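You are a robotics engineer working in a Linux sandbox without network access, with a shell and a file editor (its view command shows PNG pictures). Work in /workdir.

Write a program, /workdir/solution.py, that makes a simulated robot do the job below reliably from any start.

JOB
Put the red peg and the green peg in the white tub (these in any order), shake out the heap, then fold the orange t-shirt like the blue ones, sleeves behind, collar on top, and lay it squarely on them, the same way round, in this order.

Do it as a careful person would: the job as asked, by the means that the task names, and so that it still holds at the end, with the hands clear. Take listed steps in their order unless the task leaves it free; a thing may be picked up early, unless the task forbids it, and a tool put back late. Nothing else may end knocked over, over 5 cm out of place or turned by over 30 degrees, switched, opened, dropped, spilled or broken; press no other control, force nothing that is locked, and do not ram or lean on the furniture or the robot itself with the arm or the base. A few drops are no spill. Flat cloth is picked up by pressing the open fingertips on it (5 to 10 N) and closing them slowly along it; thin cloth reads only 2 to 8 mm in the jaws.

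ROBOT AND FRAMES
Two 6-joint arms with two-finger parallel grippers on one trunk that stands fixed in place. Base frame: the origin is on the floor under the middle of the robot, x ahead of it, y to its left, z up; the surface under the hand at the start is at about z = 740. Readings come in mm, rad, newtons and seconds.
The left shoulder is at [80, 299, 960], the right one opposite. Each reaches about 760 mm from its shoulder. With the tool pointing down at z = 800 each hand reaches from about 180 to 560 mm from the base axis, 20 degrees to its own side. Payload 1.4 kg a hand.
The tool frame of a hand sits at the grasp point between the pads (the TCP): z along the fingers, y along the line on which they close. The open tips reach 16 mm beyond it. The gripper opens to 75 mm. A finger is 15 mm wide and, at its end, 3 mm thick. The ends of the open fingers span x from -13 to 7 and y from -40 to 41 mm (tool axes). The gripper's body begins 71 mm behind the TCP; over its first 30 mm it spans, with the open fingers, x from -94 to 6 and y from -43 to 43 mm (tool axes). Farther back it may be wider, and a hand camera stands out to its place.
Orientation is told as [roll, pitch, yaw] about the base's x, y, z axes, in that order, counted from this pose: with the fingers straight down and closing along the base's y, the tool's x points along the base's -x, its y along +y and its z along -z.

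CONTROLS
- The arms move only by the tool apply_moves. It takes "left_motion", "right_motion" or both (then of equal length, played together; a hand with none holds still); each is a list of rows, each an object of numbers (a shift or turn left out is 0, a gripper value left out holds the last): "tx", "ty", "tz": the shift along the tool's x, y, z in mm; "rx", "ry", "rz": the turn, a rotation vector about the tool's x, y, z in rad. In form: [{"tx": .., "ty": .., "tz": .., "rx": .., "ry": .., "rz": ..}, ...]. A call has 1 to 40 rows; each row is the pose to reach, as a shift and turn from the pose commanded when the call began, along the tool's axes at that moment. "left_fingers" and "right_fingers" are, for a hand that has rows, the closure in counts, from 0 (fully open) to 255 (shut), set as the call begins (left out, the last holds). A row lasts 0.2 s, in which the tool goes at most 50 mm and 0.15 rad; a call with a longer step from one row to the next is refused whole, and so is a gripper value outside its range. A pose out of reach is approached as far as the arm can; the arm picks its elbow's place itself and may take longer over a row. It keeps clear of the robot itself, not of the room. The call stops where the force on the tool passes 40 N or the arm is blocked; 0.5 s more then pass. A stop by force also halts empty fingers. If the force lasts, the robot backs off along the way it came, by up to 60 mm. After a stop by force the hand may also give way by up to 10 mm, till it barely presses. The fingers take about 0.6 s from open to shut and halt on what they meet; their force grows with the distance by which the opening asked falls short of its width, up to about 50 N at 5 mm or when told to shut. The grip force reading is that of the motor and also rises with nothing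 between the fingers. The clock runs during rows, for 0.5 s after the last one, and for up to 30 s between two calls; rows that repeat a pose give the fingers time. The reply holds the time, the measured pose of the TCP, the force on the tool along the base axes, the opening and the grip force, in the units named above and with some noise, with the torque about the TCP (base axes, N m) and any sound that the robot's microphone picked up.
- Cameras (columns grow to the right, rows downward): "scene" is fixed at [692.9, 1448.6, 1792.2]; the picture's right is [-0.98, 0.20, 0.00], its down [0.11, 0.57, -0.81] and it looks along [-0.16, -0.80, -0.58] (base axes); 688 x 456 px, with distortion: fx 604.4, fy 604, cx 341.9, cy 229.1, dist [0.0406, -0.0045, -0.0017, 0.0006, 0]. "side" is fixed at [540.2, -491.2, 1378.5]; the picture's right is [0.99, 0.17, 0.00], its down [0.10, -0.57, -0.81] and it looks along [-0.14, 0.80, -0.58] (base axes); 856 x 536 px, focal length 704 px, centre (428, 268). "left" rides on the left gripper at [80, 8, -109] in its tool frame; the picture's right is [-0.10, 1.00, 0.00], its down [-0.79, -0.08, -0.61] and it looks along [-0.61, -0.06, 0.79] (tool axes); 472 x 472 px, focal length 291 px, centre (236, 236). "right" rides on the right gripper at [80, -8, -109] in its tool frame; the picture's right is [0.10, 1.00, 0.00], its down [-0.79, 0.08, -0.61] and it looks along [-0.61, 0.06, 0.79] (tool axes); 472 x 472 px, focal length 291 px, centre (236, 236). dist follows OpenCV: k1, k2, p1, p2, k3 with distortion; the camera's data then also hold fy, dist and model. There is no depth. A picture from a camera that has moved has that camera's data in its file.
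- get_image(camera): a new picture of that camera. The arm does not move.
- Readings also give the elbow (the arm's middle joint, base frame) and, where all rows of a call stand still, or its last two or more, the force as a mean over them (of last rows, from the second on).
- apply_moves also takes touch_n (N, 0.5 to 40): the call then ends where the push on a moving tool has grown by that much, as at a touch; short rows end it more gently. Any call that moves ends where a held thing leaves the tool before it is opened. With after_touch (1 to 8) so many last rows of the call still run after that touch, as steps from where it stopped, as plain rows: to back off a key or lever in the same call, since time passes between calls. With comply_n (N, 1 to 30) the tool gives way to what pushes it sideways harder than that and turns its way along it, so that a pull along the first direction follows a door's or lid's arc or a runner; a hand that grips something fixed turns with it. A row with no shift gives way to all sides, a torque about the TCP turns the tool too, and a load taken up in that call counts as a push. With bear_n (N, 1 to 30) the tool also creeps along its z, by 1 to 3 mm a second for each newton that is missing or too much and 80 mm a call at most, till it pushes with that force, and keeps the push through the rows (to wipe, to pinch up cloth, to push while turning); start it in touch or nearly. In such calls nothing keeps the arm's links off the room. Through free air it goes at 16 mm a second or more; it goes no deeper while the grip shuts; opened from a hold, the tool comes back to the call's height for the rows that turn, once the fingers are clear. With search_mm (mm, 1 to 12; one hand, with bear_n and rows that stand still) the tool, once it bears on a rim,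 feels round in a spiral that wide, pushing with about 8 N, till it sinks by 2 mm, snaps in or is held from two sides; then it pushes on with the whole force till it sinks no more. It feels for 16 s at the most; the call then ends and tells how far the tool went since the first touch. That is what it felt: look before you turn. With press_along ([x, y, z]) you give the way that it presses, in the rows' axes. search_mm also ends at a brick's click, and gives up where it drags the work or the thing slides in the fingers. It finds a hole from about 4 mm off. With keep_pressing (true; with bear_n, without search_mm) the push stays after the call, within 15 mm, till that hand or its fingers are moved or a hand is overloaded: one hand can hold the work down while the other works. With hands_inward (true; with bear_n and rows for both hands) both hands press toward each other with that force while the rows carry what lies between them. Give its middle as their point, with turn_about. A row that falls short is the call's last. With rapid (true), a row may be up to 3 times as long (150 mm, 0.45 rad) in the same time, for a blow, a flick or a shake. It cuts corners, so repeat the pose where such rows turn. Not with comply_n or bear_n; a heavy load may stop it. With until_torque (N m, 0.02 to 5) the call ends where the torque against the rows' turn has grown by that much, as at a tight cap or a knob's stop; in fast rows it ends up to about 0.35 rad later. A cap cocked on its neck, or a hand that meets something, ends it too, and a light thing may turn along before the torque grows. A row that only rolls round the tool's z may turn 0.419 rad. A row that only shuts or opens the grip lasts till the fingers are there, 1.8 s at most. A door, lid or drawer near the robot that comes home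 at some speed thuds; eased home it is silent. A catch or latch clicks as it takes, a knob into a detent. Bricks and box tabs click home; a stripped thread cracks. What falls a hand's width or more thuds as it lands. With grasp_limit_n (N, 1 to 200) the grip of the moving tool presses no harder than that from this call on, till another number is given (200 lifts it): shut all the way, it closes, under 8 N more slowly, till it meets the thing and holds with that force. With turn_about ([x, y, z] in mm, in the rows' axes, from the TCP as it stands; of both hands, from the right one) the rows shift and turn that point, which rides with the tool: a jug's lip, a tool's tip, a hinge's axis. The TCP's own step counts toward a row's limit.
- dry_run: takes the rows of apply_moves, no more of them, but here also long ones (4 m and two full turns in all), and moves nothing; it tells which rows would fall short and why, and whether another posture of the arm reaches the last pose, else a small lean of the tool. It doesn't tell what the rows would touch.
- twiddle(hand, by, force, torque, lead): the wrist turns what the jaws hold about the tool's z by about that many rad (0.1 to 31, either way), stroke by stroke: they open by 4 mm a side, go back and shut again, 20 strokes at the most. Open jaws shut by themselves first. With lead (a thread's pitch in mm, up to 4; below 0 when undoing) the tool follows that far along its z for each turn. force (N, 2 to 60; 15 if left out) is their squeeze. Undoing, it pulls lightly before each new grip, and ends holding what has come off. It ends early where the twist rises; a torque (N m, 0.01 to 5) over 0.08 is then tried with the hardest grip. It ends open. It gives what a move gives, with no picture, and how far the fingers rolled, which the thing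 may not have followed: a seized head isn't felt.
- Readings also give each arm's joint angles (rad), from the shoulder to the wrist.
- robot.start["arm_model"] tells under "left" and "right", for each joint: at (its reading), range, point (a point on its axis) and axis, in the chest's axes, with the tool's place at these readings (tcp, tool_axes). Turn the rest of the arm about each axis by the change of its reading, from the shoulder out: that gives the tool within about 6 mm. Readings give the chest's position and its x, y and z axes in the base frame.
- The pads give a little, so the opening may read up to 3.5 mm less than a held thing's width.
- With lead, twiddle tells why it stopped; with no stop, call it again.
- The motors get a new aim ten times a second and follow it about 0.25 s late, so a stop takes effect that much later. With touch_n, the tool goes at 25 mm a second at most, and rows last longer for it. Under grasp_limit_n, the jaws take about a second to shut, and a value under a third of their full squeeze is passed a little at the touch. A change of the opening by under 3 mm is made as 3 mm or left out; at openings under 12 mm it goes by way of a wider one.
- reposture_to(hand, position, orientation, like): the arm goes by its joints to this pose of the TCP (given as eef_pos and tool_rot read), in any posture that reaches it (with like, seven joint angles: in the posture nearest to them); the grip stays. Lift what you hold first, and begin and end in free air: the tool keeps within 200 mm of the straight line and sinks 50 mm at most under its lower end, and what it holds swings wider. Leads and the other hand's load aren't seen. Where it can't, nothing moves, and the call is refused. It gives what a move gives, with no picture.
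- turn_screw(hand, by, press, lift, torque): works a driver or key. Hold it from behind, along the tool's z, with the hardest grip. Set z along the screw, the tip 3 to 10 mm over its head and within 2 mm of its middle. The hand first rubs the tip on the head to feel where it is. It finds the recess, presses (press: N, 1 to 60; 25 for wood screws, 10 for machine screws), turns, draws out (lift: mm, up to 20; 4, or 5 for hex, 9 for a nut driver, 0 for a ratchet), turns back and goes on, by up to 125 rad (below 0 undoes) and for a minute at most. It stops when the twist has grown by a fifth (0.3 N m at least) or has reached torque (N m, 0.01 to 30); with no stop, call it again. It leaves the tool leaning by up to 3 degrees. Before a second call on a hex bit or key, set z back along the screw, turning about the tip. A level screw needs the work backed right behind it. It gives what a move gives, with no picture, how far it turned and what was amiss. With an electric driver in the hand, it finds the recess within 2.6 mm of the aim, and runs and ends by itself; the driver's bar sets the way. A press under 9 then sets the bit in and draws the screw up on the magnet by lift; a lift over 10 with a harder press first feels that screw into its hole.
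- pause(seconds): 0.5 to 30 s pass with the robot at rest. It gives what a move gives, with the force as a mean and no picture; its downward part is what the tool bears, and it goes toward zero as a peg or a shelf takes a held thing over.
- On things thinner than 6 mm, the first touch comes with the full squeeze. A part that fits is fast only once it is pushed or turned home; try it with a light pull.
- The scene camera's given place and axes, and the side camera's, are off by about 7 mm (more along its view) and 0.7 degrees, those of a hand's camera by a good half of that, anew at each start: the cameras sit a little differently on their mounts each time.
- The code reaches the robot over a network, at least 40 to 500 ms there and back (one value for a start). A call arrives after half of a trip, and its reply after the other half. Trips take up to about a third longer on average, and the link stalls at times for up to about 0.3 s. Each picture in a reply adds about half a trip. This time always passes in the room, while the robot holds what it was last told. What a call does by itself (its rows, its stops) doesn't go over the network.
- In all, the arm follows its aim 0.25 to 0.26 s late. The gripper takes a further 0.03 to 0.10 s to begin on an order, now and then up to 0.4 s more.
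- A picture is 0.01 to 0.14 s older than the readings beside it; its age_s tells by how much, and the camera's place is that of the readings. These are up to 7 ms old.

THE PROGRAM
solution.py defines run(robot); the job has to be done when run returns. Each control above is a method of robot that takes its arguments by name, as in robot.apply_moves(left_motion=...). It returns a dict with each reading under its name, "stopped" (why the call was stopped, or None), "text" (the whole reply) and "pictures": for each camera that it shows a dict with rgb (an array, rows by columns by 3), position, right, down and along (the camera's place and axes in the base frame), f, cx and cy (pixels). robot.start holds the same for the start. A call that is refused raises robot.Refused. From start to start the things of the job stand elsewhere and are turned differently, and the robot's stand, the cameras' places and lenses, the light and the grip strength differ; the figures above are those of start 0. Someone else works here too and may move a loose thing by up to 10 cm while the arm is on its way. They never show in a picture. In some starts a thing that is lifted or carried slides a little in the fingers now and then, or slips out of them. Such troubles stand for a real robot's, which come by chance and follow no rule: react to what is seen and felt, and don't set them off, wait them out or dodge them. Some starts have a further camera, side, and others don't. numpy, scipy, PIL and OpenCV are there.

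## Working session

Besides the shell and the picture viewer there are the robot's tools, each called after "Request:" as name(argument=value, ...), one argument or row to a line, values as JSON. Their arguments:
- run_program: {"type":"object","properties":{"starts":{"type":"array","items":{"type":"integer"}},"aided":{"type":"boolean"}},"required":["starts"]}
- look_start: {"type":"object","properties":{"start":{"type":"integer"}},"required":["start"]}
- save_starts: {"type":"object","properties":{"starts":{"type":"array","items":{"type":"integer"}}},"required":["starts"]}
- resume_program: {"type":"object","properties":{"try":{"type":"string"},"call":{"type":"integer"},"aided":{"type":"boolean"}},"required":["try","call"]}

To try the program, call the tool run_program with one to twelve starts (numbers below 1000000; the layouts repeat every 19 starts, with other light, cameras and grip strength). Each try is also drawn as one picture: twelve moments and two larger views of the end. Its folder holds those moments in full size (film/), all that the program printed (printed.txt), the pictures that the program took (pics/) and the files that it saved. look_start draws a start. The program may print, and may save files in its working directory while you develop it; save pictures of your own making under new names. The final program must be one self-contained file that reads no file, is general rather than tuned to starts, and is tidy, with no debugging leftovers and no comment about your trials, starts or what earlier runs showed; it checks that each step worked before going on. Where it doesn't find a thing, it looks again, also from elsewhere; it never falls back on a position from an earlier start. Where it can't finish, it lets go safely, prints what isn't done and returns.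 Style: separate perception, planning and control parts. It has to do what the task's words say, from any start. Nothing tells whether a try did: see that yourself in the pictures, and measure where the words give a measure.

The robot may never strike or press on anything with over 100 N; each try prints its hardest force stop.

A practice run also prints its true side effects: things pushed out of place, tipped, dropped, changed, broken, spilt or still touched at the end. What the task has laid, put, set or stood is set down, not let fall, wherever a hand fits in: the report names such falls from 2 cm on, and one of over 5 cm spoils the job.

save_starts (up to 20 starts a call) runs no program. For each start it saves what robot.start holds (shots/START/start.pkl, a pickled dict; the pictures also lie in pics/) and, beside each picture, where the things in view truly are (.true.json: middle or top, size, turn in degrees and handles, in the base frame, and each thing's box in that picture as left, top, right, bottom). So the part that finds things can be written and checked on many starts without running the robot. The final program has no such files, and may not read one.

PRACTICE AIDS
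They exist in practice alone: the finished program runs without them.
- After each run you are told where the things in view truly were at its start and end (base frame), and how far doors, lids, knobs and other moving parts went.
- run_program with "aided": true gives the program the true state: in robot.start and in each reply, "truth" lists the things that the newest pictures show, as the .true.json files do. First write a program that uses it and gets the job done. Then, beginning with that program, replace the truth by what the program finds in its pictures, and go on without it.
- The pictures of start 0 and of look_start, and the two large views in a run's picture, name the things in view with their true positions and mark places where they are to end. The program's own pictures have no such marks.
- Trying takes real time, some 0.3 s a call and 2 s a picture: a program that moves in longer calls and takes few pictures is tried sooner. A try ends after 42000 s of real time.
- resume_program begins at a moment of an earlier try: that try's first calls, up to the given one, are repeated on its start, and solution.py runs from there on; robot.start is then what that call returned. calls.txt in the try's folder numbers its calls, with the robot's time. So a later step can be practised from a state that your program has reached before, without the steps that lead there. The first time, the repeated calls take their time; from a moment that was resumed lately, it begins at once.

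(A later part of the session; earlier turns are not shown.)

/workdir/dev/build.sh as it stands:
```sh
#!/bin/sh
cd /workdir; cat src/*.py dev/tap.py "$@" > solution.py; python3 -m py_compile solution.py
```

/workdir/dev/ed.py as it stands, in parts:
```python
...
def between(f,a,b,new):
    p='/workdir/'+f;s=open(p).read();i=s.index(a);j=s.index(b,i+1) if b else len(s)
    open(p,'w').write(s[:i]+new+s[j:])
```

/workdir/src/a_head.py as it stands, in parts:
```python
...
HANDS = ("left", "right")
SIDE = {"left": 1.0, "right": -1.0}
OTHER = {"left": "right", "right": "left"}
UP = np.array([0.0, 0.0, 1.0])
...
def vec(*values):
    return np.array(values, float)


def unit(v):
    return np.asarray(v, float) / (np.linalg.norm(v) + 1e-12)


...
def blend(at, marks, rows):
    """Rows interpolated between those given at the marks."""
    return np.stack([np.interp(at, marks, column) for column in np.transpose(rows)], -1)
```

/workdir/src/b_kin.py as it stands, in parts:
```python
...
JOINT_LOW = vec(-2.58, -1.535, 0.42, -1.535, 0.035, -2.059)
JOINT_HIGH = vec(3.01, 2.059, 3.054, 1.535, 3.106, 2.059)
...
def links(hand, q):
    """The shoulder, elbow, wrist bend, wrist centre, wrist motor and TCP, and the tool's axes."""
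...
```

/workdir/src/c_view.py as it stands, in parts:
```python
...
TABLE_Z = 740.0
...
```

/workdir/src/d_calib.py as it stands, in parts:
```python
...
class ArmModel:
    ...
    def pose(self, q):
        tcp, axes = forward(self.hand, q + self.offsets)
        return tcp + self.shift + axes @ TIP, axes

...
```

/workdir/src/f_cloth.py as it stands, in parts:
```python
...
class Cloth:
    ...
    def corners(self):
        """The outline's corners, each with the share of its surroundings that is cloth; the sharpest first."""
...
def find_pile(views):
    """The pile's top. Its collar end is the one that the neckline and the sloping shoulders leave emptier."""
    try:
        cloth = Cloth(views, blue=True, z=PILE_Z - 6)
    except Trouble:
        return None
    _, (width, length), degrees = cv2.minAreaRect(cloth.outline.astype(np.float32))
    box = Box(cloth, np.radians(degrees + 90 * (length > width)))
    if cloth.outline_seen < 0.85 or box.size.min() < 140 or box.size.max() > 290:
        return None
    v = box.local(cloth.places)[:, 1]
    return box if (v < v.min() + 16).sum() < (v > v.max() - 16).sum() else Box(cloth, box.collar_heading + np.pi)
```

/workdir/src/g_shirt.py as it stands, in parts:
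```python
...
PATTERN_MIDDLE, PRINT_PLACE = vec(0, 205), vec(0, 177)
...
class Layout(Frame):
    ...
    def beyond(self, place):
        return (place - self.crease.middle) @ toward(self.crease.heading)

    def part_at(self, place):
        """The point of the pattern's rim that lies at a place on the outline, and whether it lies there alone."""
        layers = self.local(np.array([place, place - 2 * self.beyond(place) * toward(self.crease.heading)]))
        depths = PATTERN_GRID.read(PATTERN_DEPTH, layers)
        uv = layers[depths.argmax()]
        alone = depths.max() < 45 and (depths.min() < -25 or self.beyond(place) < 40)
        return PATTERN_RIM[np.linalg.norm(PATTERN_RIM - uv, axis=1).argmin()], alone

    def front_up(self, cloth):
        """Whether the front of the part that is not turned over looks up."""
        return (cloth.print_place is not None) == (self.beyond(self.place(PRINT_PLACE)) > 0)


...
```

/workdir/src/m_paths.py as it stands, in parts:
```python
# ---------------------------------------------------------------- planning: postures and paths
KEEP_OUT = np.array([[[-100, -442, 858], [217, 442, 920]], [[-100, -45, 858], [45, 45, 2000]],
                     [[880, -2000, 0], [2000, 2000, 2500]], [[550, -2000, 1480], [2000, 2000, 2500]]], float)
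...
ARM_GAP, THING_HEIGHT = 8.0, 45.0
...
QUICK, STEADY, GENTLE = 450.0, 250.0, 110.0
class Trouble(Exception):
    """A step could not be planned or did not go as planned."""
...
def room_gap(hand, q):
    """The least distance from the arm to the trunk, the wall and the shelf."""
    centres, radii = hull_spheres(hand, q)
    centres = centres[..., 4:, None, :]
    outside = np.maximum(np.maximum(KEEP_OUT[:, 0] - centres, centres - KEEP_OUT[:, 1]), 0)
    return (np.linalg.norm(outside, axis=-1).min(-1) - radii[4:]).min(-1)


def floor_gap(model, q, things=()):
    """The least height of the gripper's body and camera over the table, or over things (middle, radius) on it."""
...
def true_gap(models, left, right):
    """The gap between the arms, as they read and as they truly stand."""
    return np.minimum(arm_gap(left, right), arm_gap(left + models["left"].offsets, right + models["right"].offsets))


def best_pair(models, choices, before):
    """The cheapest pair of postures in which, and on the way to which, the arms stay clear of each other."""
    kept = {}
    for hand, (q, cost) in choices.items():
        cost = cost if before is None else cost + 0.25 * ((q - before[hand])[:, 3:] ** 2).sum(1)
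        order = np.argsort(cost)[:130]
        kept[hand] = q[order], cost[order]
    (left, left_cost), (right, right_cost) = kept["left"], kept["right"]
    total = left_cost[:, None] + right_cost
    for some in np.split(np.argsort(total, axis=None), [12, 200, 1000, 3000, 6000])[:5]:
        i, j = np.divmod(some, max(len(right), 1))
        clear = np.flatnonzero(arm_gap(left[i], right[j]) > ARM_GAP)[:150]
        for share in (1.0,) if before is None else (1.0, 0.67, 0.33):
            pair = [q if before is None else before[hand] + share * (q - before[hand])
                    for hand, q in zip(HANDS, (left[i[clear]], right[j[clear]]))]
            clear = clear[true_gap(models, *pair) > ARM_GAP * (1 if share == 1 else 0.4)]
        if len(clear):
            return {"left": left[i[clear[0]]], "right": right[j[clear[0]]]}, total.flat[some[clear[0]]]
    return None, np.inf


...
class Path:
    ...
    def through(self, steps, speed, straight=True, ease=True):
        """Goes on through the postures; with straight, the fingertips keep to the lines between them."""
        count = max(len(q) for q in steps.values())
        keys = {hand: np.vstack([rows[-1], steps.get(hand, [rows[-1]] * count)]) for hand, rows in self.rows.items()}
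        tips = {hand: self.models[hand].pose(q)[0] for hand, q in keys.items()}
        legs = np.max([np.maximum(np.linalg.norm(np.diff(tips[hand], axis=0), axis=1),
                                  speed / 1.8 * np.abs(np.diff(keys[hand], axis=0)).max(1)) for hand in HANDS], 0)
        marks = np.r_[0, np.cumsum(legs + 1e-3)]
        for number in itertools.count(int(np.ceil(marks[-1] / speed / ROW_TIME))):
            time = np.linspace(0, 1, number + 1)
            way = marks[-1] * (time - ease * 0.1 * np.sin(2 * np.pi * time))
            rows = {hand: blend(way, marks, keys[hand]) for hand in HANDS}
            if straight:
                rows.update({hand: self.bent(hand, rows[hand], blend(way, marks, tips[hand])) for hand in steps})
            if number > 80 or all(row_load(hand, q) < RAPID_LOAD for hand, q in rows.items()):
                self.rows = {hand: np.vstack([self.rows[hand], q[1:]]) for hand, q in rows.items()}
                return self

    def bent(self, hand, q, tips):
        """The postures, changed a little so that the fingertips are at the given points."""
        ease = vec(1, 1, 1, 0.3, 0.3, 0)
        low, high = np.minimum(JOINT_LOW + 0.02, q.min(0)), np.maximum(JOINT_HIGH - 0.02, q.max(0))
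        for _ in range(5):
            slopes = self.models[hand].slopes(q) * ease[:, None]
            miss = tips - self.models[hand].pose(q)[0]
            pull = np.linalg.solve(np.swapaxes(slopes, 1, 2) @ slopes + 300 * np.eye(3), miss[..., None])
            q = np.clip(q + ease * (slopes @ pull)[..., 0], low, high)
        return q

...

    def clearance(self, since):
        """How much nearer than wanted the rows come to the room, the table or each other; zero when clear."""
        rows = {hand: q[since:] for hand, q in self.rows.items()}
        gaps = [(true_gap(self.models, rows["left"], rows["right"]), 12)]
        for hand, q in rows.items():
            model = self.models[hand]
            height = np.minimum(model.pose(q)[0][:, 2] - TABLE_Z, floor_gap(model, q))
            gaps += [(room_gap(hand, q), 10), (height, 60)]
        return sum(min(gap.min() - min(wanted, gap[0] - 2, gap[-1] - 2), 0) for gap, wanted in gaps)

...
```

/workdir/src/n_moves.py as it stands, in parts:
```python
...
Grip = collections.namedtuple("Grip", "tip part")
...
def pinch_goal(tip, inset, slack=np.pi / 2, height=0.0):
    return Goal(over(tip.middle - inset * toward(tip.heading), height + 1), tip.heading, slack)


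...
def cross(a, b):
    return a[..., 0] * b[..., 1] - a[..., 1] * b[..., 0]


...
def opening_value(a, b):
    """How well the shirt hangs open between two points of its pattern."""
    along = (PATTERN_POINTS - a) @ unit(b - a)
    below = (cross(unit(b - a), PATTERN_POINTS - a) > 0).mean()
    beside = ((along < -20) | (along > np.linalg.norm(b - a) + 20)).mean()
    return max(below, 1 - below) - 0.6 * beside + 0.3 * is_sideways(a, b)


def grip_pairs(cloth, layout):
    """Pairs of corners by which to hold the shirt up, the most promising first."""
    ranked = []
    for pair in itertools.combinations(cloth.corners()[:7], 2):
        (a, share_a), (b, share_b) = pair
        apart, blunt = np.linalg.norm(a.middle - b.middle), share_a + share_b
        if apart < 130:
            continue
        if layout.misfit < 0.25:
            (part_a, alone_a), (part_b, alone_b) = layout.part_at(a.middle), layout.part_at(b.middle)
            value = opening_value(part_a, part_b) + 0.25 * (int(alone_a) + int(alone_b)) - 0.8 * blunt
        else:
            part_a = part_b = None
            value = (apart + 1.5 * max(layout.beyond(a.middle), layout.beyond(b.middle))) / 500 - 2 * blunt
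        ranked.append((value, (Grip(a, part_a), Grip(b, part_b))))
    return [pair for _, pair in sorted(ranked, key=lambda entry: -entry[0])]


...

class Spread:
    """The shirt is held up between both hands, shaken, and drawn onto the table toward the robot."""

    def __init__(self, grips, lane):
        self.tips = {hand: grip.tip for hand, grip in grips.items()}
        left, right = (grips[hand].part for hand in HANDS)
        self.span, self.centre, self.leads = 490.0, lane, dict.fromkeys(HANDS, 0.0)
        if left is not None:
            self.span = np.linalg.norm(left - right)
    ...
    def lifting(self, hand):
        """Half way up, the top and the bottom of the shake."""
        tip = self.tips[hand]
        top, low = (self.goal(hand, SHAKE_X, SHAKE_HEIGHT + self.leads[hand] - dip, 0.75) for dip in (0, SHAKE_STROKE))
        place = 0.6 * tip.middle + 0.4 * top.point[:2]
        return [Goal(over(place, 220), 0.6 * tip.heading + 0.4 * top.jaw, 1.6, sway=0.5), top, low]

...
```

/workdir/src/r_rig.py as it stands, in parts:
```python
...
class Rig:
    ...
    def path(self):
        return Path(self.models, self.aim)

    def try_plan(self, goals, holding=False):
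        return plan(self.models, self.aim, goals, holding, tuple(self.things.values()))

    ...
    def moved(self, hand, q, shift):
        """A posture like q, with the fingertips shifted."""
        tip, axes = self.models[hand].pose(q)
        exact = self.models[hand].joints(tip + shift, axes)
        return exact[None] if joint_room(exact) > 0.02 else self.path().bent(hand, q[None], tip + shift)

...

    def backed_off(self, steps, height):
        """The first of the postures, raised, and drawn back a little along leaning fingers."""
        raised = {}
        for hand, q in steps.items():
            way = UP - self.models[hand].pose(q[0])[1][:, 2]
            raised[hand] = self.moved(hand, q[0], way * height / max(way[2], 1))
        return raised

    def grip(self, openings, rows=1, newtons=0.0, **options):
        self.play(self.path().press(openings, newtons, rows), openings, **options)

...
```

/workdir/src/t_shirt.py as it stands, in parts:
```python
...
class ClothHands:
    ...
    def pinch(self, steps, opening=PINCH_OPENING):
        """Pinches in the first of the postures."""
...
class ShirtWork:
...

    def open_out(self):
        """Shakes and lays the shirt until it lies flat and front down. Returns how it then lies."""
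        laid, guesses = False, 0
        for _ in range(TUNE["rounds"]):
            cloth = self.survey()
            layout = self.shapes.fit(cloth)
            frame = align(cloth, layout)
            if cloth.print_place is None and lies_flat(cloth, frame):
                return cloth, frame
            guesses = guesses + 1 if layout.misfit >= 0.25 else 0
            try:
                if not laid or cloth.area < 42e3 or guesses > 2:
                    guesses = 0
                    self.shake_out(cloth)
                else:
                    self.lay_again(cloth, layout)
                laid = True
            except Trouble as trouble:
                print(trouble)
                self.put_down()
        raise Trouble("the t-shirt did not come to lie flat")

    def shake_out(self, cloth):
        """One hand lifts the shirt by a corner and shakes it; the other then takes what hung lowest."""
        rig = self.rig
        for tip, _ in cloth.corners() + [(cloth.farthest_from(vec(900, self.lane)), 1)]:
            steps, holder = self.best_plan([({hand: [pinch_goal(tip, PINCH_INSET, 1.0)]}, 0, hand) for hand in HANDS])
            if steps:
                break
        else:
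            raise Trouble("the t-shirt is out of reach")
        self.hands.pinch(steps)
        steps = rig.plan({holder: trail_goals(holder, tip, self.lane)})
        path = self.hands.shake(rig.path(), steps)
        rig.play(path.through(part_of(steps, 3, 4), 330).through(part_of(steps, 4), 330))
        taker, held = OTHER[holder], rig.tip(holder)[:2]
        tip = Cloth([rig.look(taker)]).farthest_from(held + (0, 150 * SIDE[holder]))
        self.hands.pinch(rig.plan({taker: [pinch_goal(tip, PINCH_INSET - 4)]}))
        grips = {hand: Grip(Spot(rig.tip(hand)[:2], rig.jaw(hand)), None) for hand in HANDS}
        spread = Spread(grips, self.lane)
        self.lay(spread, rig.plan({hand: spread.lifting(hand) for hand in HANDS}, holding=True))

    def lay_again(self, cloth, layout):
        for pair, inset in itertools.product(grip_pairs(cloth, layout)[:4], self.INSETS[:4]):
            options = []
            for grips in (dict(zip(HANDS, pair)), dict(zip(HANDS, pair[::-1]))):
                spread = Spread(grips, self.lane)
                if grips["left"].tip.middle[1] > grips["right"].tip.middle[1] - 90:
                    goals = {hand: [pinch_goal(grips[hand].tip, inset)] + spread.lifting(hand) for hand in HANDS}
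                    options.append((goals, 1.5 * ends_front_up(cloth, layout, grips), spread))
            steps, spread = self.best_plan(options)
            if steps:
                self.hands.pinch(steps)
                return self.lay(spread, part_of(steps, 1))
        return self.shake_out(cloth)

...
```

```bash
cd /workdir; cat > /tmp/p.py <<'E'
import sys;sys.path.insert(0,'dev');from ed import *
sub('src/m_paths.py','[[-100, -442, 858], [217, 442, 920]]','[[-100, -442, 780], [217, 442, 920]]',
'''            clear = clear[true_gap(models, *pair) > ARM_GAP * (1 if share == 1 else 0.4)]
''','''            in_room = np.minimum(room_gap("left", pair[0]), room_gap("right", pair[1])) > -2
            clear = clear[in_room & (true_gap(models, *pair) > ARM_GAP * (1 if share == 1 else 0.4))]
''')
between('src/r_rig.py','    def backed_off','    def grip','''    def backed_off(self, steps, height):
        """The first of the postures, raised; where there is room, also drawn back along leaning fingers."""
        raised = {}
        for hand, q in steps.items():
            back = UP - self.models[hand].pose(q[0])[1][:, 2]
            choices = [self.moved(hand, q[0], way * height) for way in (back / max(back[2], 1), UP, vec(0.2, 0, 1))]
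            raised[hand] = max(choices, key=lambda choice: min(room_gap(hand, choice[0]), 3))
        return raised

''')
between('src/n_moves.py','def grip_pairs','class Spread','''def grip_choices(cloth, layout):
    """A corner for each hand by which to hold the shirt up, the most promising choices first."""
    ranked = []
    for (a, share_a), (b, share_b) in itertools.permutations(cloth.corners()[:8], 2):
        apart, blunt = a.middle - b.middle, share_a + share_b
        if np.linalg.norm(apart) < 130 or unit(apart)[1] < -0.4:
            continue
        if layout.misfit < 0.25:
            (part_a, alone_a), (part_b, alone_b) = layout.part_at(a.middle), layout.part_at(b.middle)
            value = opening_value(part_a, part_b) + 0.25 * (int(alone_a) + int(alone_b)) - 0.8 * blunt
            keeps_face = cross(part_b - part_a, PATTERN_MIDDLE - part_a) > 0
            value += 0.2 * (layout.front_up(cloth) != keeps_face) + (a.middle[0] + b.middle[0]) / 8000
        else:
            part_a = part_b = None
            far = max(layout.beyond(a.middle), layout.beyond(b.middle))
            value = (np.linalg.norm(apart) + 1.5 * far) / 500 - 2 * blunt
        ranked.append((value + 0.05 * unit(apart)[1], {"left": Grip(a, part_a), "right": Grip(b, part_b)}))
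    return [grips for _, grips in sorted(ranked, key=lambda entry: -entry[0])]


''')
between('src/t_shirt.py','        for pair, inset in itertools.product(grip_pairs','            if steps:\n                self.hands.pinch(steps)\n                return','''        for grips, inset in itertools.product(grip_choices(cloth, layout)[:6], self.INSETS[:4]):
            spread = Spread(grips, self.lane)
            steps, _ = self.rig.try_plan({hand: [self.reachable(hand, grips[hand].tip, inset)] + spread.lifting(hand)
                                          for hand in HANDS})
''')
sub('src/t_shirt.py','''    def open_out(self):''','''    def reachable(self, hand, tip, least):
        """A pinch as near to a corner as the hand can get."""
        goals = [pinch_goal(tip, inset) for inset in self.INSETS if inset >= least]
        return next((goal for goal in goals if self.rig.try_plan({hand: [goal]})[0]), goals[-1])

    def open_out(self):''')
E
python3 /tmp/p.py; dev/build.sh dev/spy.py dev/e5.py; for n in 0 1 2 3 4 5 6 7; do python3 dev/fake.py $n | grep -v "in$\|pinched\|Cloth\|Spread\|span\|lane"; done
```

```text
ROOM 45 -9.22923142020943
ARMS 45 -3.3066479360035856
ROOM 48 -10.553478091230716
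ARMS 123 -4.934827338785553
ARMS 137 -1.1818699888321262
ROOM 155 -7.619769259201416
[10 8s 0m] Box([ 456. -429.] [177. 211.] 19 over 2 fill 0.99)
[66 163s 0m] END Box([ 459. -429.] [178. 219.] 19 over 2 fill 1.01)
 8
ROOM 44 -9.92110802835981
ROOM 50 -11.1877963788632
ARMS 83 -4.928512886857995
[7 7s 0m] Box([ 462. -335.] [176. 211.] -7 over 1 fill 0.99)
[55 140s 0m] END Box([ 464. -336.] [179. 218.] -7 over 2 fill 0.97)
 3
ROOM 45 -9.229231420209572
ARMS 45 -3.3066479360035856
ROOM 48 -10.55347809123083
ARMS 97 -0.12613990279897536
ARMS 104 -14.214733895850173
[10 8s 0m] Box([ 495. -421.] [177. 212.] 8 over 1 fill 0.99)
[58 137s 0m] END Box([ 497. -422.] [178. 218.] 8 over 1 fill 1.00)
 8
ROOM 43 -9.229231420208464
ROOM 49 -10.553478091229806
ARMS 111 -7.801079692346704
ROOM 120 -13.366216632251078
[7 7s 0m] Box([ 495. -372.] [176. 211.] -20 over 1 fill 0.99)
[62 152s 0m] END Box([ 496. -373.] [179. 219.] -20 over 1 fill 1.00)
 7
ROOM 44 -9.229231420209146
ARMS 44 -3.3066479360035856
ROOM 48 -10.55347809123046
[10 8s 0m] Box([ 503. -422.] [176. 211.] 8 over 1 fill 0.99)
[58 133s 0m] END Box([ 506. -423.] [179. 219.] 8 over 1 fill 1.00)
 8
ROOM 45 -9.229231420209828
ROOM 50 -10.553478091231057
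ARMS 95 -2.08022795878194
ROOM 104 -1.4831339558880394
[10 8s 0m] Box([ 480. -402.] [177. 211.] -22 over 2 fill 0.99)
[58 136s 0m] END Box([ 482. -403.] [179. 218.] -22 over 1 fill 1.00)
 6
ROOM 41 -9.22923142020835
ROOM 47 -10.553478091229692
ROOM 114 -4.433418731406817
ARMS 114 -0.8438187001582804
ROOM 118 -5.414878452670166
ARMS 118 -1.252326005995215
ROOM 120 -5.225155051845288
[10 8s 0m] Box([ 473. -393.] [177. 212.] 29 over 1 fill 0.99)
[66 158s 0m] END Box([ 475. -393.] [178. 219.] 29 over 2 fill 1.01)
 6
ROOM 44 -9.229231420209317
ROOM 50 -10.553478091230573
ROOM 109 -4.295232009658491
ARMS 113 -6.726536406129128
[10 8s 0m] Box([ 493. -407.] [177. 211.] -8 over 1 fill 0.99)
[58 142s 0m] END Box([ 495. -409.] [179. 219.] -8 over 1 fill 0.99)
 4
```

```bash
cd /workdir; cat > /tmp/p.py <<'E'
import sys;sys.path.insert(0,'dev');from ed import *
sub('src/m_paths.py','''                rows.update({hand: self.bent(hand, rows[hand], blend(way, marks, tips[hand])) for hand in steps})
''','''                rows = self.straightened(rows, {hand: blend(way, marks, tips[hand]) for hand in steps})
''','''    def bent(self''','''    def straightened(self, rows, tips):
        """Rows with the fingertips at the given points, save for giving way to the trunk and to each other."""
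        for _ in range(3):
            rows = {**rows, **{hand: self.bent(hand, rows[hand], points) for hand, points in tips.items()}}
            crowding = np.maximum(2 - true_gap(self.models, rows["left"], rows["right"]), 0)
            nearness = {hand: np.maximum(1 - room_gap(hand, rows[hand]), 0) for hand in tips}
            if not crowding.any() and not np.any(list(nearness.values())):
                break
            wrists = {hand: links(hand, q)[0][3] for hand, q in rows.items()}
            for hand in tips:
                apart = (wrists[hand] - wrists[OTHER[hand]]) * (1, 1, 0)
                tips[hand] += 0.6 * crowding[:, None] * apart / np.linalg.norm(apart, axis=1, keepdims=True)
                tips[hand][:, 0] += nearness[hand]
        return rows

    def bent(self''')
between('src/m_paths.py','    def clearance',None,'''    def crowding(self, way):
        """How much nearer than wanted a way (stops, hands, joints) comes to the room, the table or the other arm."""
        rows = np.vstack([np.linspace(a, b, 16) for a, b in itertools.pairwise(way)])
        gaps = [(true_gap(self.models, rows[:, 0], rows[:, 1]), 12)]
        for index, (hand, model) in enumerate(self.models.items()):
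            q = rows[:, index]
            gaps += [(room_gap(hand, q), 10), (np.minimum(model.pose(q)[0][:, 2] - TABLE_Z, floor_gap(model, q)), 60)]
        return sum(max(min(wanted, gap[0] - 2, gap[-1] - 2) - gap.min(), 0) for gap, wanted in gaps)

    @staticmethod
    def ways(here, there):
        """The direct way, one arm after the other, and then ever wider detours."""
        moving = np.abs(there - here).max(1, keepdims=True) > 1e-6
        yield np.array([here, there])
        yield np.array([here, [here[0], there[1]], there])
        yield np.array([here, [there[0], here[1]], there])
        chance = np.random.default_rng(0)
        for width in np.linspace(0.3, 1.5, 150):
            stops = here + np.sort(chance.random((2, 2, 1)), axis=0) * (there - here)
            detour = chance.normal((-0.1, -0.1, -0.15, 0, 0, 0), (0.15, 0.15, 0.2, 0.2, 0.25, 0.3), (2, 6))
            stops = np.where(moving, np.clip(stops + width * detour, JOINT_LOW + 0.03, JOINT_HIGH - 0.03), stops)
            yield np.array([here, *stops, there])

    def travel(self, steps, speed=QUICK):
        """Goes to the first of the postures through free air, by the first way that is clear."""
        here = np.array([self.rows[hand][-1] for hand in HANDS])
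        there = np.array([steps[hand][0] if hand in steps else self.rows[hand][-1] for hand in HANDS])
        best, least = None, 10.0
        for way in self.ways(here, there):
            crowding = self.crowding(way)
            if crowding < least:
                best, least = way, crowding
            if least == 0:
                break
        if best is None:
            raise Trouble("no clear way for the arms")
        return self.through({hand: best[1:, HANDS.index(hand)] for hand in steps}, speed, straight=False)
''')
E
python3 /tmp/p.py; dev/build.sh dev/spy.py dev/e5.py; for n in 0 1 2 3 4 5 6 7 8 9; do L=5000 python3 dev/fake.py $n | grep -v "in$\|pinched\|Cloth\|Spread\|span\|lane\|0m. Box" | tr '\n' ' '; echo; done; python3 dev/fake.py 1 v | grep move | cut -c1-110 | tail -42
```

```text
ROOM 45 -9.229231420204826 ARMS 45 -3.3066479360035856 ROOM 50 -10.553478091226197 ARMS 124 -0.6489106747933135 ARMS 139 -1.1818699888321262 [66 165s 0m] END Box([ 459. -429.] [178. 219.] 19 over 2 fill 1.01)  8 
ROOM 44 -9.92110802835981 ROOM 49 -11.1877963788632 ARMS 82 -4.928512886857995 [55 142s 0m] END Box([ 464. -336.] [179. 218.] -7 over 2 fill 0.97)  5 
ROOM 45 -9.229231420204997 ARMS 45 -3.3066479360035856 ROOM 50 -10.553478091226282 ARMS 99 -0.12613990279897536 ARMS 106 -0.6835359609681291 [58 139s 0m] END Box([ 497. -422.] [178. 218.] 8 over 1 fill 1.00)  7 
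ROOM 43 -8.524871551942539 ROOM 48 -9.850646964481882 ARMS 111 -6.168526753552456 [62 150s 0m] END Box([ 496. -373.] [179. 219.] -20 over 1 fill 1.00)  7 
ROOM 44 -9.229231420204314 ARMS 44 -3.3066479360035856 ROOM 50 -10.553478091225656 [58 135s 0m] END Box([ 506. -423.] [179. 219.] 8 over 1 fill 1.00)  8 
ROOM 45 -8.524871551943448 ROOM 49 -9.850646964482792 [58 134s 0m] END Box([ 482. -403.] [179. 218.] -22 over 1 fill 1.00)  7 
ROOM 41 -8.524871551942368 ROOM 46 -9.850646964481712 ROOM 113 -3.688533184017899 ROOM 117 -4.671745791996784 ARMS 117 -1.252326005995215 [66 160s 0m] END Box([ 475. -393.] [178. 219.] 29 over 2 fill 1.01)  9 
ROOM 44 -8.524871551942908 ROOM 49 -9.850646964482195 ARMS 110 -2.7444484300991405 [58 139s 0m] END Box([ 495. -409.] [179. 219.] -8 over 1 fill 0.99)  6 
ARMS 81 -6.675730647835657 [58 137s 0m] END Box([ 473. -351.] [179. 219.] 22 over 1 fill 1.00)  6 
ARMS 43 -11.354909740127368 ARMS 50 -0.9658150617977128 ROOM 57 -0.3649386781052719 ROOM 61 -0.36493867810527547 ROOM 123 -0.6495898087569003 ROOM 127 -9.931899860447498 ARMS 127 -22.994348991431337 [62 155s 0m] END Box([ 487. -353.] [179. 218.] 14 over 2 fill 1.00)  6 
move 11 ['rapid'] [[304, 191, 1214], [303, -192, 1206]]
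move 11 ['rapid'] [[304, 191, 1214], [307, -313, 1061]]
move 11 ['rapid'] [[304, 191, 1214], [304, -191, 1214]]
move 13 ['right_fingers', 'rapid'] [[304, 191, 1214], [515, -47, 706]]
move 5 ['right_fingers', 'rapid'] [[304, 191, 1214], [537, -38, 761]]
move 36 ['rapid'] [[304, 191, 1214], [401, -199, 848]]
move 15 ['left_fingers', 'rapid'] [[595, 116, 701], [401, -199, 848]]
move 5 ['left_fingers', 'rapid'] [[618, 109, 756], [401, -199, 848]]
move 19 ['rapid'] [[469, 262, 1257], [469, -228, 1256]]
move 14 ['rapid'] [[298, 264, 760], [298, -229, 760]]
move 22 ['left_fingers', 'rapid', 'right_fingers'] [[303, 192, 1212], [303, -192, 1212]]
move 20 ['left_fingers', 'rapid', 'right_fingers'] [[587, 165, 704], [305, 220, 694]]
move 5 ['left_fingers', 'rapid', 'right_fingers'] [[610, 163, 756], [321, 254, 762]]
move 21 ['rapid'] [[472, 181, 1247], [469, -137, 1307]]
move 15 ['rapid'] [[298, 181, 760], [240, -136, 758]]
move 22 ['left_fingers', 'rapid', 'right_fingers'] [[303, 192, 1212], [303, -192, 1212]]
move 21 ['left_fingers', 'rapid', 'right_fingers'] [[273, 152, 728], [239, -146, 721]]
move 5 ['left_fingers', 'right_fingers'] [[280, 149, 758], [242, -143, 757]]
move 13 ['rapid'] [[321, 146, 754], [419, -119, 753]]
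move 23 ['left_fingers', 'rapid', 'right_fingers'] [[303, 192, 1211], [303, -192, 1206]]
move 24 ['left_fingers', 'rapid', 'right_fingers'] [[496, 191, 714], [609, -101, 692]]
move 5 ['left_fingers', 'rapid', 'right_fingers'] [[518, 182, 761], [626, -93, 756]]
move 11 ['rapid'] [[428, 161, 757], [374, -122, 756]]
move 23 ['left_fingers', 'rapid', 'right_fingers'] [[303, 192, 1212], [303, -192, 1212]]
move 23 ['left_fingers', 'rapid', 'right_fingers'] [[309, 167, 721], [417, 149, 700]]
move 5 ['left_fingers', 'right_fingers', 'rapid'] [[318, 164, 758], [428, 170, 756]]
move 15 ['rapid'] [[344, -191, 764], [471, -183, 763]]
move 35 ['left_fingers', 'rapid', 'right_fingers'] [[304, 194, 1206], [303, -192, 1206]]
move 17 ['right_fingers', 'rapid'] [[304, 194, 1206], [384, -44, 719]]
move 5 ['right_fingers'] [[304, 194, 1206], [393, -34, 760]]
move 19 ['rapid'] [[304, 194, 1206], [609, -358, 1028]]
move 13 [] [[304, 194, 1206], [361, -321, 798]]
move 23 ['right_fingers', 'rapid'] [[304, 194, 1206], [303, -192, 1212]]
move 11 ['rapid'] [[304, 194, 1206], [318, -314, 1044]]
```

```bash
cd /workdir; cat > /tmp/p.py <<'E'
import sys;sys.path.insert(0,'dev');from ed import *
between('src/r_rig.py','    def backed_off','    def grip','''    def backed_off(self, steps, height):
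        """The first of the postures, raised: along leaning fingers, or in another way where that leaves no room."""
        def room(choice):
            both = {**self.aim, **{hand: q[0] for hand, q in zip(steps, choice)}}
            gaps = [room_gap(hand, both[hand]) for hand in steps] + [true_gap(self.models, both["left"], both["right"])]
            return np.minimum(gaps, 3).sum()

        choices = []
        for hand, q in steps.items():
            back = UP - self.models[hand].pose(q[0])[1][:, 2]
            ways = back / max(back[2], 1), UP, vec(0.25, 0, 1), vec(-0.25, 0, 1), vec(0, 0.3 * SIDE[hand], 1)
            choices.append([self.moved(hand, q[0], way * height) for way in ways])
        return dict(zip(steps, max(itertools.product(*choices), key=room)))

''')
sub('src/t_shirt.py','''            except Trouble as trouble:
                print(trouble)
''','''            except Trouble:
''')
E
python3 /tmp/p.py; dev/build.sh dev/spy.py dev/e5.py; for n in 0 3 6 9 10; do L=5000 python3 dev/fake.py $n | grep -v "in$\|pinched\|Cloth\|Spread\|span\|lane\|0m. Box" | tr '\n' ' '; echo; done
```

```text
ROOM 45 -8.526836971576529 ROOM 50 -9.852592318894722 ARMS 124 -0.6489106747961131 ARMS 139 -1.1818699888321262 [66 165s 0m] END Box([ 459. -429.] [178. 219.] 19 over 2 fill 1.01)  10 
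ROOM 43 -8.524871551942539 ROOM 48 -9.850646964481882 [62 150s 0m] END Box([ 496. -373.] [179. 219.] -20 over 1 fill 1.00)  8 
ROOM 41 -8.524871551942368 ROOM 46 -9.850646964481712 ROOM 113 -4.433418731406817 ROOM 118 -5.414878452670166 ARMS 118 -1.252326005993865 [66 160s 0m] END Box([ 475. -393.] [178. 219.] 29 over 2 fill 1.01)  10 
ARMS 43 -8.55032774556173 ARMS 50 -0.9658150617977128 ROOM 57 -0.3649386781052719 ROOM 61 -0.36493867810527547 ROOM 123 -0.6495898087566161 [62 155s 0m] END Box([ 487. -353.] [179. 218.] 14 over 2 fill 1.00)  8 
ROOM 41 -8.524871551942766 ROOM 46 -9.85064696448211 [58 131s 0m] END Box([ 498. -416.] [179. 219.] 3 over 1 fill 1.00)  8 
```

Request:
run_program(
  starts=[12,13,14,15,16,17,18,19,20,21,22,23],
  aided=true,
)

```text
start 12: the program ran to its end; ended at 247 s after 114 calls; force stops 0; side effects: dish towel was pushed out of place; picture: runs/008_start12/film.png
truly, at the start (base frame, mm): red peg middle [469.0, 265.0, 748.0], turned -109.0 degrees; peg tub top [533.0, 414.0, 744.0], turned -75.0 degrees; green peg middle [571.0, 254.0, 748.0], turned -70.0 degrees; orange t-shirt middle [582.0, -11.0, 767.0], its own corners (two of the hem, then the upper outer ends) [[598.0, -42.0, 745.0], [603.0, -15.0, 741.0], [671.0, 49.0, 741.0], [486.0, -34.0, 742.0]], the middle of its top edge [570.0, 34.0, 743.0], 22% lying open; white tub middle [533.0, 414.0, 763.0], turned -75.0 degrees
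truly, at the end (base frame, mm): red peg middle [540.0, 433.0, 752.0], turned -178.0 degrees; peg tub top [537.0, 411.0, 744.0], turned -78.0 degrees; green peg middle [543.0, 393.0, 752.0], turned -168.0 degrees; orange t-shirt middle [475.0, -185.0, 756.0], its own corners (two of the hem, then the upper outer ends) [[569.0, -184.0, 742.0], [612.0, -226.0, 742.0], [509.0, -262.0, 758.0], [494.0, -125.0, 749.0]], the middle of its top edge [407.0, -209.0, 767.0], 38% lying open
EXC

start 13: the program ran to its end; ended at 233 s after 110 calls; force stops 0; side effects: none; picture: runs/008_start13/film.png
truly, at the start (base frame, mm): red peg middle [514.0, 254.0, 748.0], turned -90.0 degrees; peg tub top [515.0, 442.0, 744.0], turned -87.0 degrees; green peg middle [571.0, 282.0, 748.0], turned -76.0 degrees; orange t-shirt middle [572.0, -1.0, 770.0], its own corners (two of the hem, then the upper outer ends) [[580.0, -72.0, 742.0], [574.0, -17.0, 741.0], [674.0, 35.0, 741.0], [497.0, -61.0, 741.0]], the middle of its top edge [599.0, 84.0, 745.0], 20% lying open; white tub middle [515.0, 442.0, 763.0], turned -87.0 degrees
truly, at the end (base frame, mm): red peg middle [507.0, 463.0, 752.0], turned 24.0 degrees; peg tub top [516.0, 445.0, 744.0], turned -85.0 degrees; green peg middle [517.0, 434.0, 752.0], turned -165.0 degrees; orange t-shirt middle [401.0, 0.0, 749.0], its own corners (two of the hem, then the upper outer ends) [[507.0, 206.0, 742.0], [329.0, 233.0, 747.0], [413.0, -88.0, 755.0], [491.0, -89.0, 741.0]], the middle of its top edge [340.0, -189.0, 758.0], 70% lying open
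EXC

start 14: the program ran to its end; ended at 231 s after 110 calls; force stops 0; side effects: none; picture: runs/008_start14/film.png
truly, at the start (base frame, mm): red peg middle [498.0, 325.0, 748.0], turned -91.0 degrees; peg tub top [505.0, 463.0, 744.0], turned -82.0 degrees; green peg middle [554.0, 306.0, 748.0], turned -99.0 degrees; orange t-shirt middle [598.0, 31.0, 770.0], its own corners (two of the hem, then the upper outer ends) [[590.0, 102.0, 742.0], [596.0, 47.0, 741.0], [496.0, -5.0, 741.0], [673.0, 91.0, 741.0]], the middle of its top edge [571.0, -54.0, 745.0], 20% lying open; white tub middle [505.0, 463.0, 763.0], turned -82.0 degrees; folded blue t-shirt middle [477.0, -338.0, 771.0], turned -91.0 degrees
truly, at the end (base frame, mm): red peg middle [505.0, 487.0, 752.0], turned -155.0 degrees; peg tub top [511.0, 465.0, 744.0], turned -84.0 degrees; green peg middle [510.0, 452.0, 752.0], turned 18.0 degrees; orange t-shirt middle [432.0, -336.0, 802.0], its own corners (two of the hem, then the upper outer ends) [[497.0, -336.0, 786.0], [490.0, -417.0, 783.0], [470.0, -296.0, 803.0], [504.0, -338.0, 802.0]], the middle of its top edge [533.0, -310.0, 805.0], 23% lying open; folded blue t-shirt middle [477.0, -338.0, 771.0], turned -91.0 degrees; folded blue t-shirt middle [488.0, -348.0, 750.0], turned -93.0 degrees

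start 15: the program ran to its end; ended at 216 s after 108 calls; force stops 0; side effects: none; picture: runs/008_start15/film.png
truly, at the start (base frame, mm): red peg middle [508.0, 320.0, 748.0], turned -87.0 degrees; peg tub top [486.0, 467.0, 744.0], turned -117.0 degrees; green peg middle [576.0, 317.0, 748.0], turned -100.0 degrees; orange t-shirt middle [598.0, 41.0, 769.0], its own corners (two of the hem, then the upper outer ends) [[635.0, 25.0, 741.0], [584.0, 22.0, 741.0], [483.0, 22.0, 741.0], [639.0, 100.0, 741.0]], the middle of its top edge [576.0, 33.0, 789.0], 20% lying open; white tub middle [486.0, 467.0, 763.0], turned -117.0 degrees; folded blue t-shirt middle [462.0, -321.0, 771.0], turned -105.0 degrees; folded blue t-shirt middle [469.0, -332.0, 750.0], turned -107.0 degrees
truly, at the end (base frame, mm): red peg middle [475.0, 489.0, 752.0], turned 22.0 degrees; peg tub top [486.0, 470.0, 744.0], turned -115.0 degrees; green peg middle [486.0, 459.0, 752.0], turned 15.0 degrees; orange t-shirt middle [396.0, -318.0, 797.0], its own corners (two of the hem, then the upper outer ends) [[522.0, -304.0, 783.0], [343.0, -351.0, 785.0], [455.0, -353.0, 796.0], [379.0, -342.0, 786.0]], the middle of its top edge [490.0, -410.0, 790.0], 28% lying open; folded blue t-shirt middle [462.0, -321.0, 771.0], turned -105.0 degrees; folded blue t-shirt middle [469.0, -332.0, 750.0], turned -107.0 degrees

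start 16: the program ran to its end; ended at 238 s after 109 calls; force stops 0; side effects: none; picture: runs/008_start16/film.png
truly, at the start (base frame, mm): red peg middle [471.0, 288.0, 748.0], turned -51.0 degrees; peg tub top [497.0, 441.0, 744.0], turned -87.0 degrees; green peg middle [549.0, 259.0, 748.0], turned -97.0 degrees; orange t-shirt middle [588.0, -9.0, 767.0], its own corners (two of the hem, then the upper outer ends) [[572.0, 22.0, 745.0], [567.0, -5.0, 741.0], [499.0, -69.0, 741.0], [684.0, 14.0, 742.0]], the middle of its top edge [600.0, -54.0, 743.0], 22% lying open; white tub middle [497.0, 441.0, 763.0], turned -87.0 degrees; folded blue t-shirt middle [464.0, -368.0, 771.0], turned -96.0 degrees
truly, at the end (base frame, mm): red peg middle [488.0, 462.0, 752.0], turned 29.0 degrees; peg tub top [503.0, 445.0, 744.0], turned -88.0 degrees; green peg middle [503.0, 434.0, 752.0], turned 17.0 degrees; orange t-shirt middle [385.0, 21.0, 746.0], its own corners (two of the hem, then the upper outer ends) [[357.0, -137.0, 747.0], [440.0, -214.0, 744.0], [642.0, 69.0, 745.0], [274.0, 136.0, 752.0]], the middle of its top edge [419.0, 206.0, 742.0], 76% lying open
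EXC

start 17: the program ran to its end; ended at 243 s after 110 calls; force stops 0; side effects: none; picture: runs/008_start17/film.png
truly, at the start (base frame, mm): red peg middle [485.0, 289.0, 748.0], turned -94.0 degrees; peg tub top [541.0, 414.0, 744.0], turned -93.0 degrees; green peg middle [537.0, 273.0, 748.0], turned -102.0 degrees; orange t-shirt middle [588.0, -9.0, 767.0], its own corners (two of the hem, then the upper outer ends) [[572.0, 22.0, 745.0], [567.0, -5.0, 741.0], [499.0, -69.0, 741.0], [684.0, 14.0, 742.0]], the middle of its top edge [600.0, -54.0, 743.0], 22% lying open; white tub middle [541.0, 414.0, 763.0], turned -93.0 degrees; folded blue t-shirt middle [460.0, -374.0, 771.0], turned -90.0 degrees; folded blue t-shirt middle [470.0, -382.0, 750.0], turned -92.0 degrees
truly, at the end (base frame, mm): red peg middle [525.0, 429.0, 752.0], turned -166.0 degrees; peg tub top [534.0, 418.0, 744.0], turned -92.0 degrees; green peg middle [541.0, 404.0, 753.0], turned -166.0 degrees; orange t-shirt middle [445.0, -21.0, 744.0], its own corners (two of the hem, then the upper outer ends) [[576.0, 222.0, 745.0], [287.0, 174.0, 757.0], [246.0, -171.0, 766.0], [697.0, -88.0, 744.0]], the middle of its top edge [469.0, -215.0, 742.0], 96% lying open
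EXC

start 18: the program ran to its end; ended at 179 s after 94 calls; force stops 0; side effects: none; picture: runs/008_start18/film.png
truly, at the start (base frame, mm): red peg middle [488.0, 308.0, 748.0], turned -76.0 degrees; peg tub top [492.0, 474.0, 744.0], turned -82.0 degrees; green peg middle [565.0, 319.0, 748.0], turned -105.0 degrees; orange t-shirt middle [582.0, 39.0, 767.0], its own corners (two of the hem, then the upper outer ends) [[598.0, 8.0, 745.0], [603.0, 35.0, 741.0], [671.0, 99.0, 741.0], [486.0, 16.0, 742.0]], the middle of its top edge [570.0, 84.0, 743.0], 22% lying open; white tub middle [492.0, 474.0, 763.0], turned -82.0 degrees
truly, at the end (base frame, mm): red peg middle [482.0, 497.0, 752.0], turned 30.0 degrees; peg tub top [495.0, 478.0, 744.0], turned -81.0 degrees; green peg middle [499.0, 468.0, 752.0], turned 21.0 degrees; orange t-shirt middle [397.0, 68.0, 751.0], its own corners (two of the hem, then the upper outer ends) [[308.0, -128.0, 771.0], [424.0, -138.0, 742.0], [375.0, 164.0, 754.0], [421.0, 145.0, 757.0]], the middle of its top edge [426.0, 257.0, 742.0], 44% lying open; folded blue t-shirt middle [460.0, -350.0, 771.0], turned -111.0 degrees; folded blue t-shirt middle [466.0, -358.0, 750.0], turned -113.0 degrees
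EXC

start 19: the program ran to its end; ended at 233 s after 114 calls; force stops 0; side effects: dish towel was pushed out of place; picture: runs/008_start19/film.png
truly, at the start (base frame, mm): red peg middle [489.0, 261.0, 748.0], turned -97.0 degrees; peg tub top [537.0, 406.0, 744.0], turned -81.0 degrees; green peg middle [546.0, 273.0, 748.0], turned -96.0 degrees; orange t-shirt middle [582.0, -11.0, 767.0], its own corners (two of the hem, then the upper outer ends) [[598.0, -42.0, 745.0], [603.0, -15.0, 741.0], [671.0, 49.0, 741.0], [486.0, -34.0, 742.0]], the middle of its top edge [570.0, 34.0, 743.0], 22% lying open; white tub middle [537.0, 406.0, 763.0], turned -81.0 degrees
truly, at the end (base frame, mm): red peg middle [533.0, 426.0, 752.0], turned -168.0 degrees; peg tub top [537.0, 406.0, 744.0], turned -81.0 degrees; green peg middle [535.0, 394.0, 752.0], turned 12.0 degrees; orange t-shirt middle [430.0, -7.0, 746.0], its own corners (two of the hem, then the upper outer ends) [[294.0, 210.0, 765.0], [584.0, 208.0, 757.0], [654.0, -127.0, 747.0], [357.0, -116.0, 741.0]], the middle of its top edge [401.0, -198.0, 742.0], 88% lying open
EXC

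start 20: the program ran to its end; ended at 227 s after 113 calls; force stops 0; side effects: none; picture: runs/008_start20/film.png
truly, at the start (base frame, mm): red peg middle [465.0, 284.0, 748.0], turned -111.0 degrees; peg tub top [515.0, 426.0, 744.0], turned -75.0 degrees; green peg middle [572.0, 292.0, 748.0], turned -123.0 degrees; orange t-shirt middle [598.0, -9.0, 769.0], its own corners (two of the hem, then the upper outer ends) [[635.0, -25.0, 741.0], [584.0, -28.0, 741.0], [483.0, -28.0, 741.0], [639.0, 50.0, 741.0]], the middle of its top edge [576.0, -17.0, 789.0], 20% lying open; white tub middle [515.0, 426.0, 763.0], turned -75.0 degrees
truly, at the end (base frame, mm): red peg middle [512.0, 447.0, 752.0], turned -163.0 degrees; peg tub top [516.0, 428.0, 744.0], turned -74.0 degrees; green peg middle [520.0, 416.0, 752.0], turned -161.0 degrees; orange t-shirt middle [487.0, -373.0, 801.0], its own corners (two of the hem, then the upper outer ends) [[578.0, -370.0, 794.0], [511.0, -475.0, 784.0], [536.0, -323.0, 807.0], [462.0, -351.0, 795.0]], the middle of its top edge [615.0, -388.0, 791.0], 24% lying open; folded blue t-shirt middle [500.0, -391.0, 771.0], turned -112.0 degrees; folded blue t-shirt middle [505.0, -398.0, 750.0], turned -115.0 degrees

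start 21: the program ran to its end; ended at 211 s after 111 calls; force stops 0; side effects: none; picture: runs/008_start21/film.png
truly, at the start (base frame, mm): red peg middle [479.0, 268.0, 748.0], turned -103.0 degrees; peg tub top [539.0, 408.0, 744.0], turned -84.0 degrees; green peg middle [537.0, 265.0, 748.0], turned -89.0 degrees; orange t-shirt middle [572.0, -11.0, 769.0], its own corners (two of the hem, then the upper outer ends) [[535.0, 5.0, 741.0], [586.0, 8.0, 741.0], [687.0, 8.0, 741.0], [531.0, -70.0, 741.0]], the middle of its top edge [594.0, -3.0, 789.0], 20% lying open; white tub middle [539.0, 408.0, 763.0], turned -84.0 degrees; folded blue t-shirt middle [464.0, -398.0, 771.0], turned -60.0 degrees
truly, at the end (base frame, mm): red peg middle [533.0, 426.0, 752.0], turned -164.0 degrees; peg tub top [539.0, 408.0, 744.0], turned -84.0 degrees; green peg middle [542.0, 398.0, 752.0], turned -170.0 degrees; orange t-shirt middle [398.0, 6.0, 746.0], its own corners (two of the hem, then the upper outer ends) [[249.0, 223.0, 753.0], [542.0, 210.0, 742.0], [622.0, -110.0, 743.0], [313.0, -103.0, 741.0]], the middle of its top edge [372.0, -191.0, 742.0], 82% lying open
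EXC

start 22: the program ran to its end; ended at 241 s after 109 calls; force stops 0; side effects: none; picture: runs/008_start22/film.png
truly, at the start (base frame, mm): red peg middle [504.0, 269.0, 748.0], turned -95.0 degrees; peg tub top [525.0, 423.0, 744.0], turned -68.0 degrees; green peg middle [572.0, 278.0, 748.0], turned -69.0 degrees; orange t-shirt middle [572.0, -1.0, 770.0], its own corners (two of the hem, then the upper outer ends) [[580.0, -72.0, 742.0], [574.0, -17.0, 741.0], [674.0, 35.0, 741.0], [497.0, -61.0, 741.0]], the middle of its top edge [599.0, 84.0, 745.0], 20% lying open; white tub middle [525.0, 423.0, 763.0], turned -68.0 degrees
truly, at the end (base frame, mm): red peg middle [524.0, 448.0, 752.0], turned -160.0 degrees; peg tub top [528.0, 425.0, 744.0], turned -67.0 degrees; green peg middle [530.0, 415.0, 752.0], turned -168.0 degrees; orange t-shirt middle [428.0, -17.0, 745.0], its own corners (two of the hem, then the upper outer ends) [[275.0, 209.0, 752.0], [582.0, 207.0, 745.0], [653.0, -120.0, 750.0], [259.0, -143.0, 752.0]], the middle of its top edge [413.0, -204.0, 742.0], 90% lying open
EXC

start 23: the program ran to its end; ended at 202 s after 103 calls; force stops 0; side effects: none; picture: runs/008_start23/film.png
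truly, at the start (base frame, mm): red peg middle [479.0, 275.0, 748.0], turned -105.0 degrees; peg tub top [507.0, 416.0, 744.0], turned -59.0 degrees; green peg middle [548.0, 275.0, 748.0], turned -57.0 degrees; orange t-shirt middle [598.0, -9.0, 769.0], its own corners (two of the hem, then the upper outer ends) [[635.0, -25.0, 741.0], [584.0, -28.0, 741.0], [483.0, -28.0, 741.0], [639.0, 50.0, 741.0]], the middle of its top edge [576.0, -17.0, 789.0], 20% lying open; white tub middle [507.0, 416.0, 763.0], turned -59.0 degrees; folded blue t-shirt middle [464.0, -374.0, 771.0], turned -103.0 degrees
truly, at the end (base frame, mm): red peg middle [508.0, 442.0, 752.0], turned -163.0 degrees; peg tub top [509.0, 419.0, 744.0], turned -57.0 degrees; green peg middle [515.0, 405.0, 752.0], turned 12.0 degrees; orange t-shirt middle [440.0, -375.0, 801.0], its own corners (two of the hem, then the upper outer ends) [[503.0, -375.0, 783.0], [358.0, -445.0, 784.0], [478.0, -327.0, 782.0], [497.0, -354.0, 791.0]], the middle of its top edge [573.0, -429.0, 780.0], 26% lying open; folded blue t-shirt middle [464.0, -374.0, 771.0], turned -103.0 degrees; folded blue t-shirt middle [472.0, -386.0, 750.0], turned -105.0 degrees
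```

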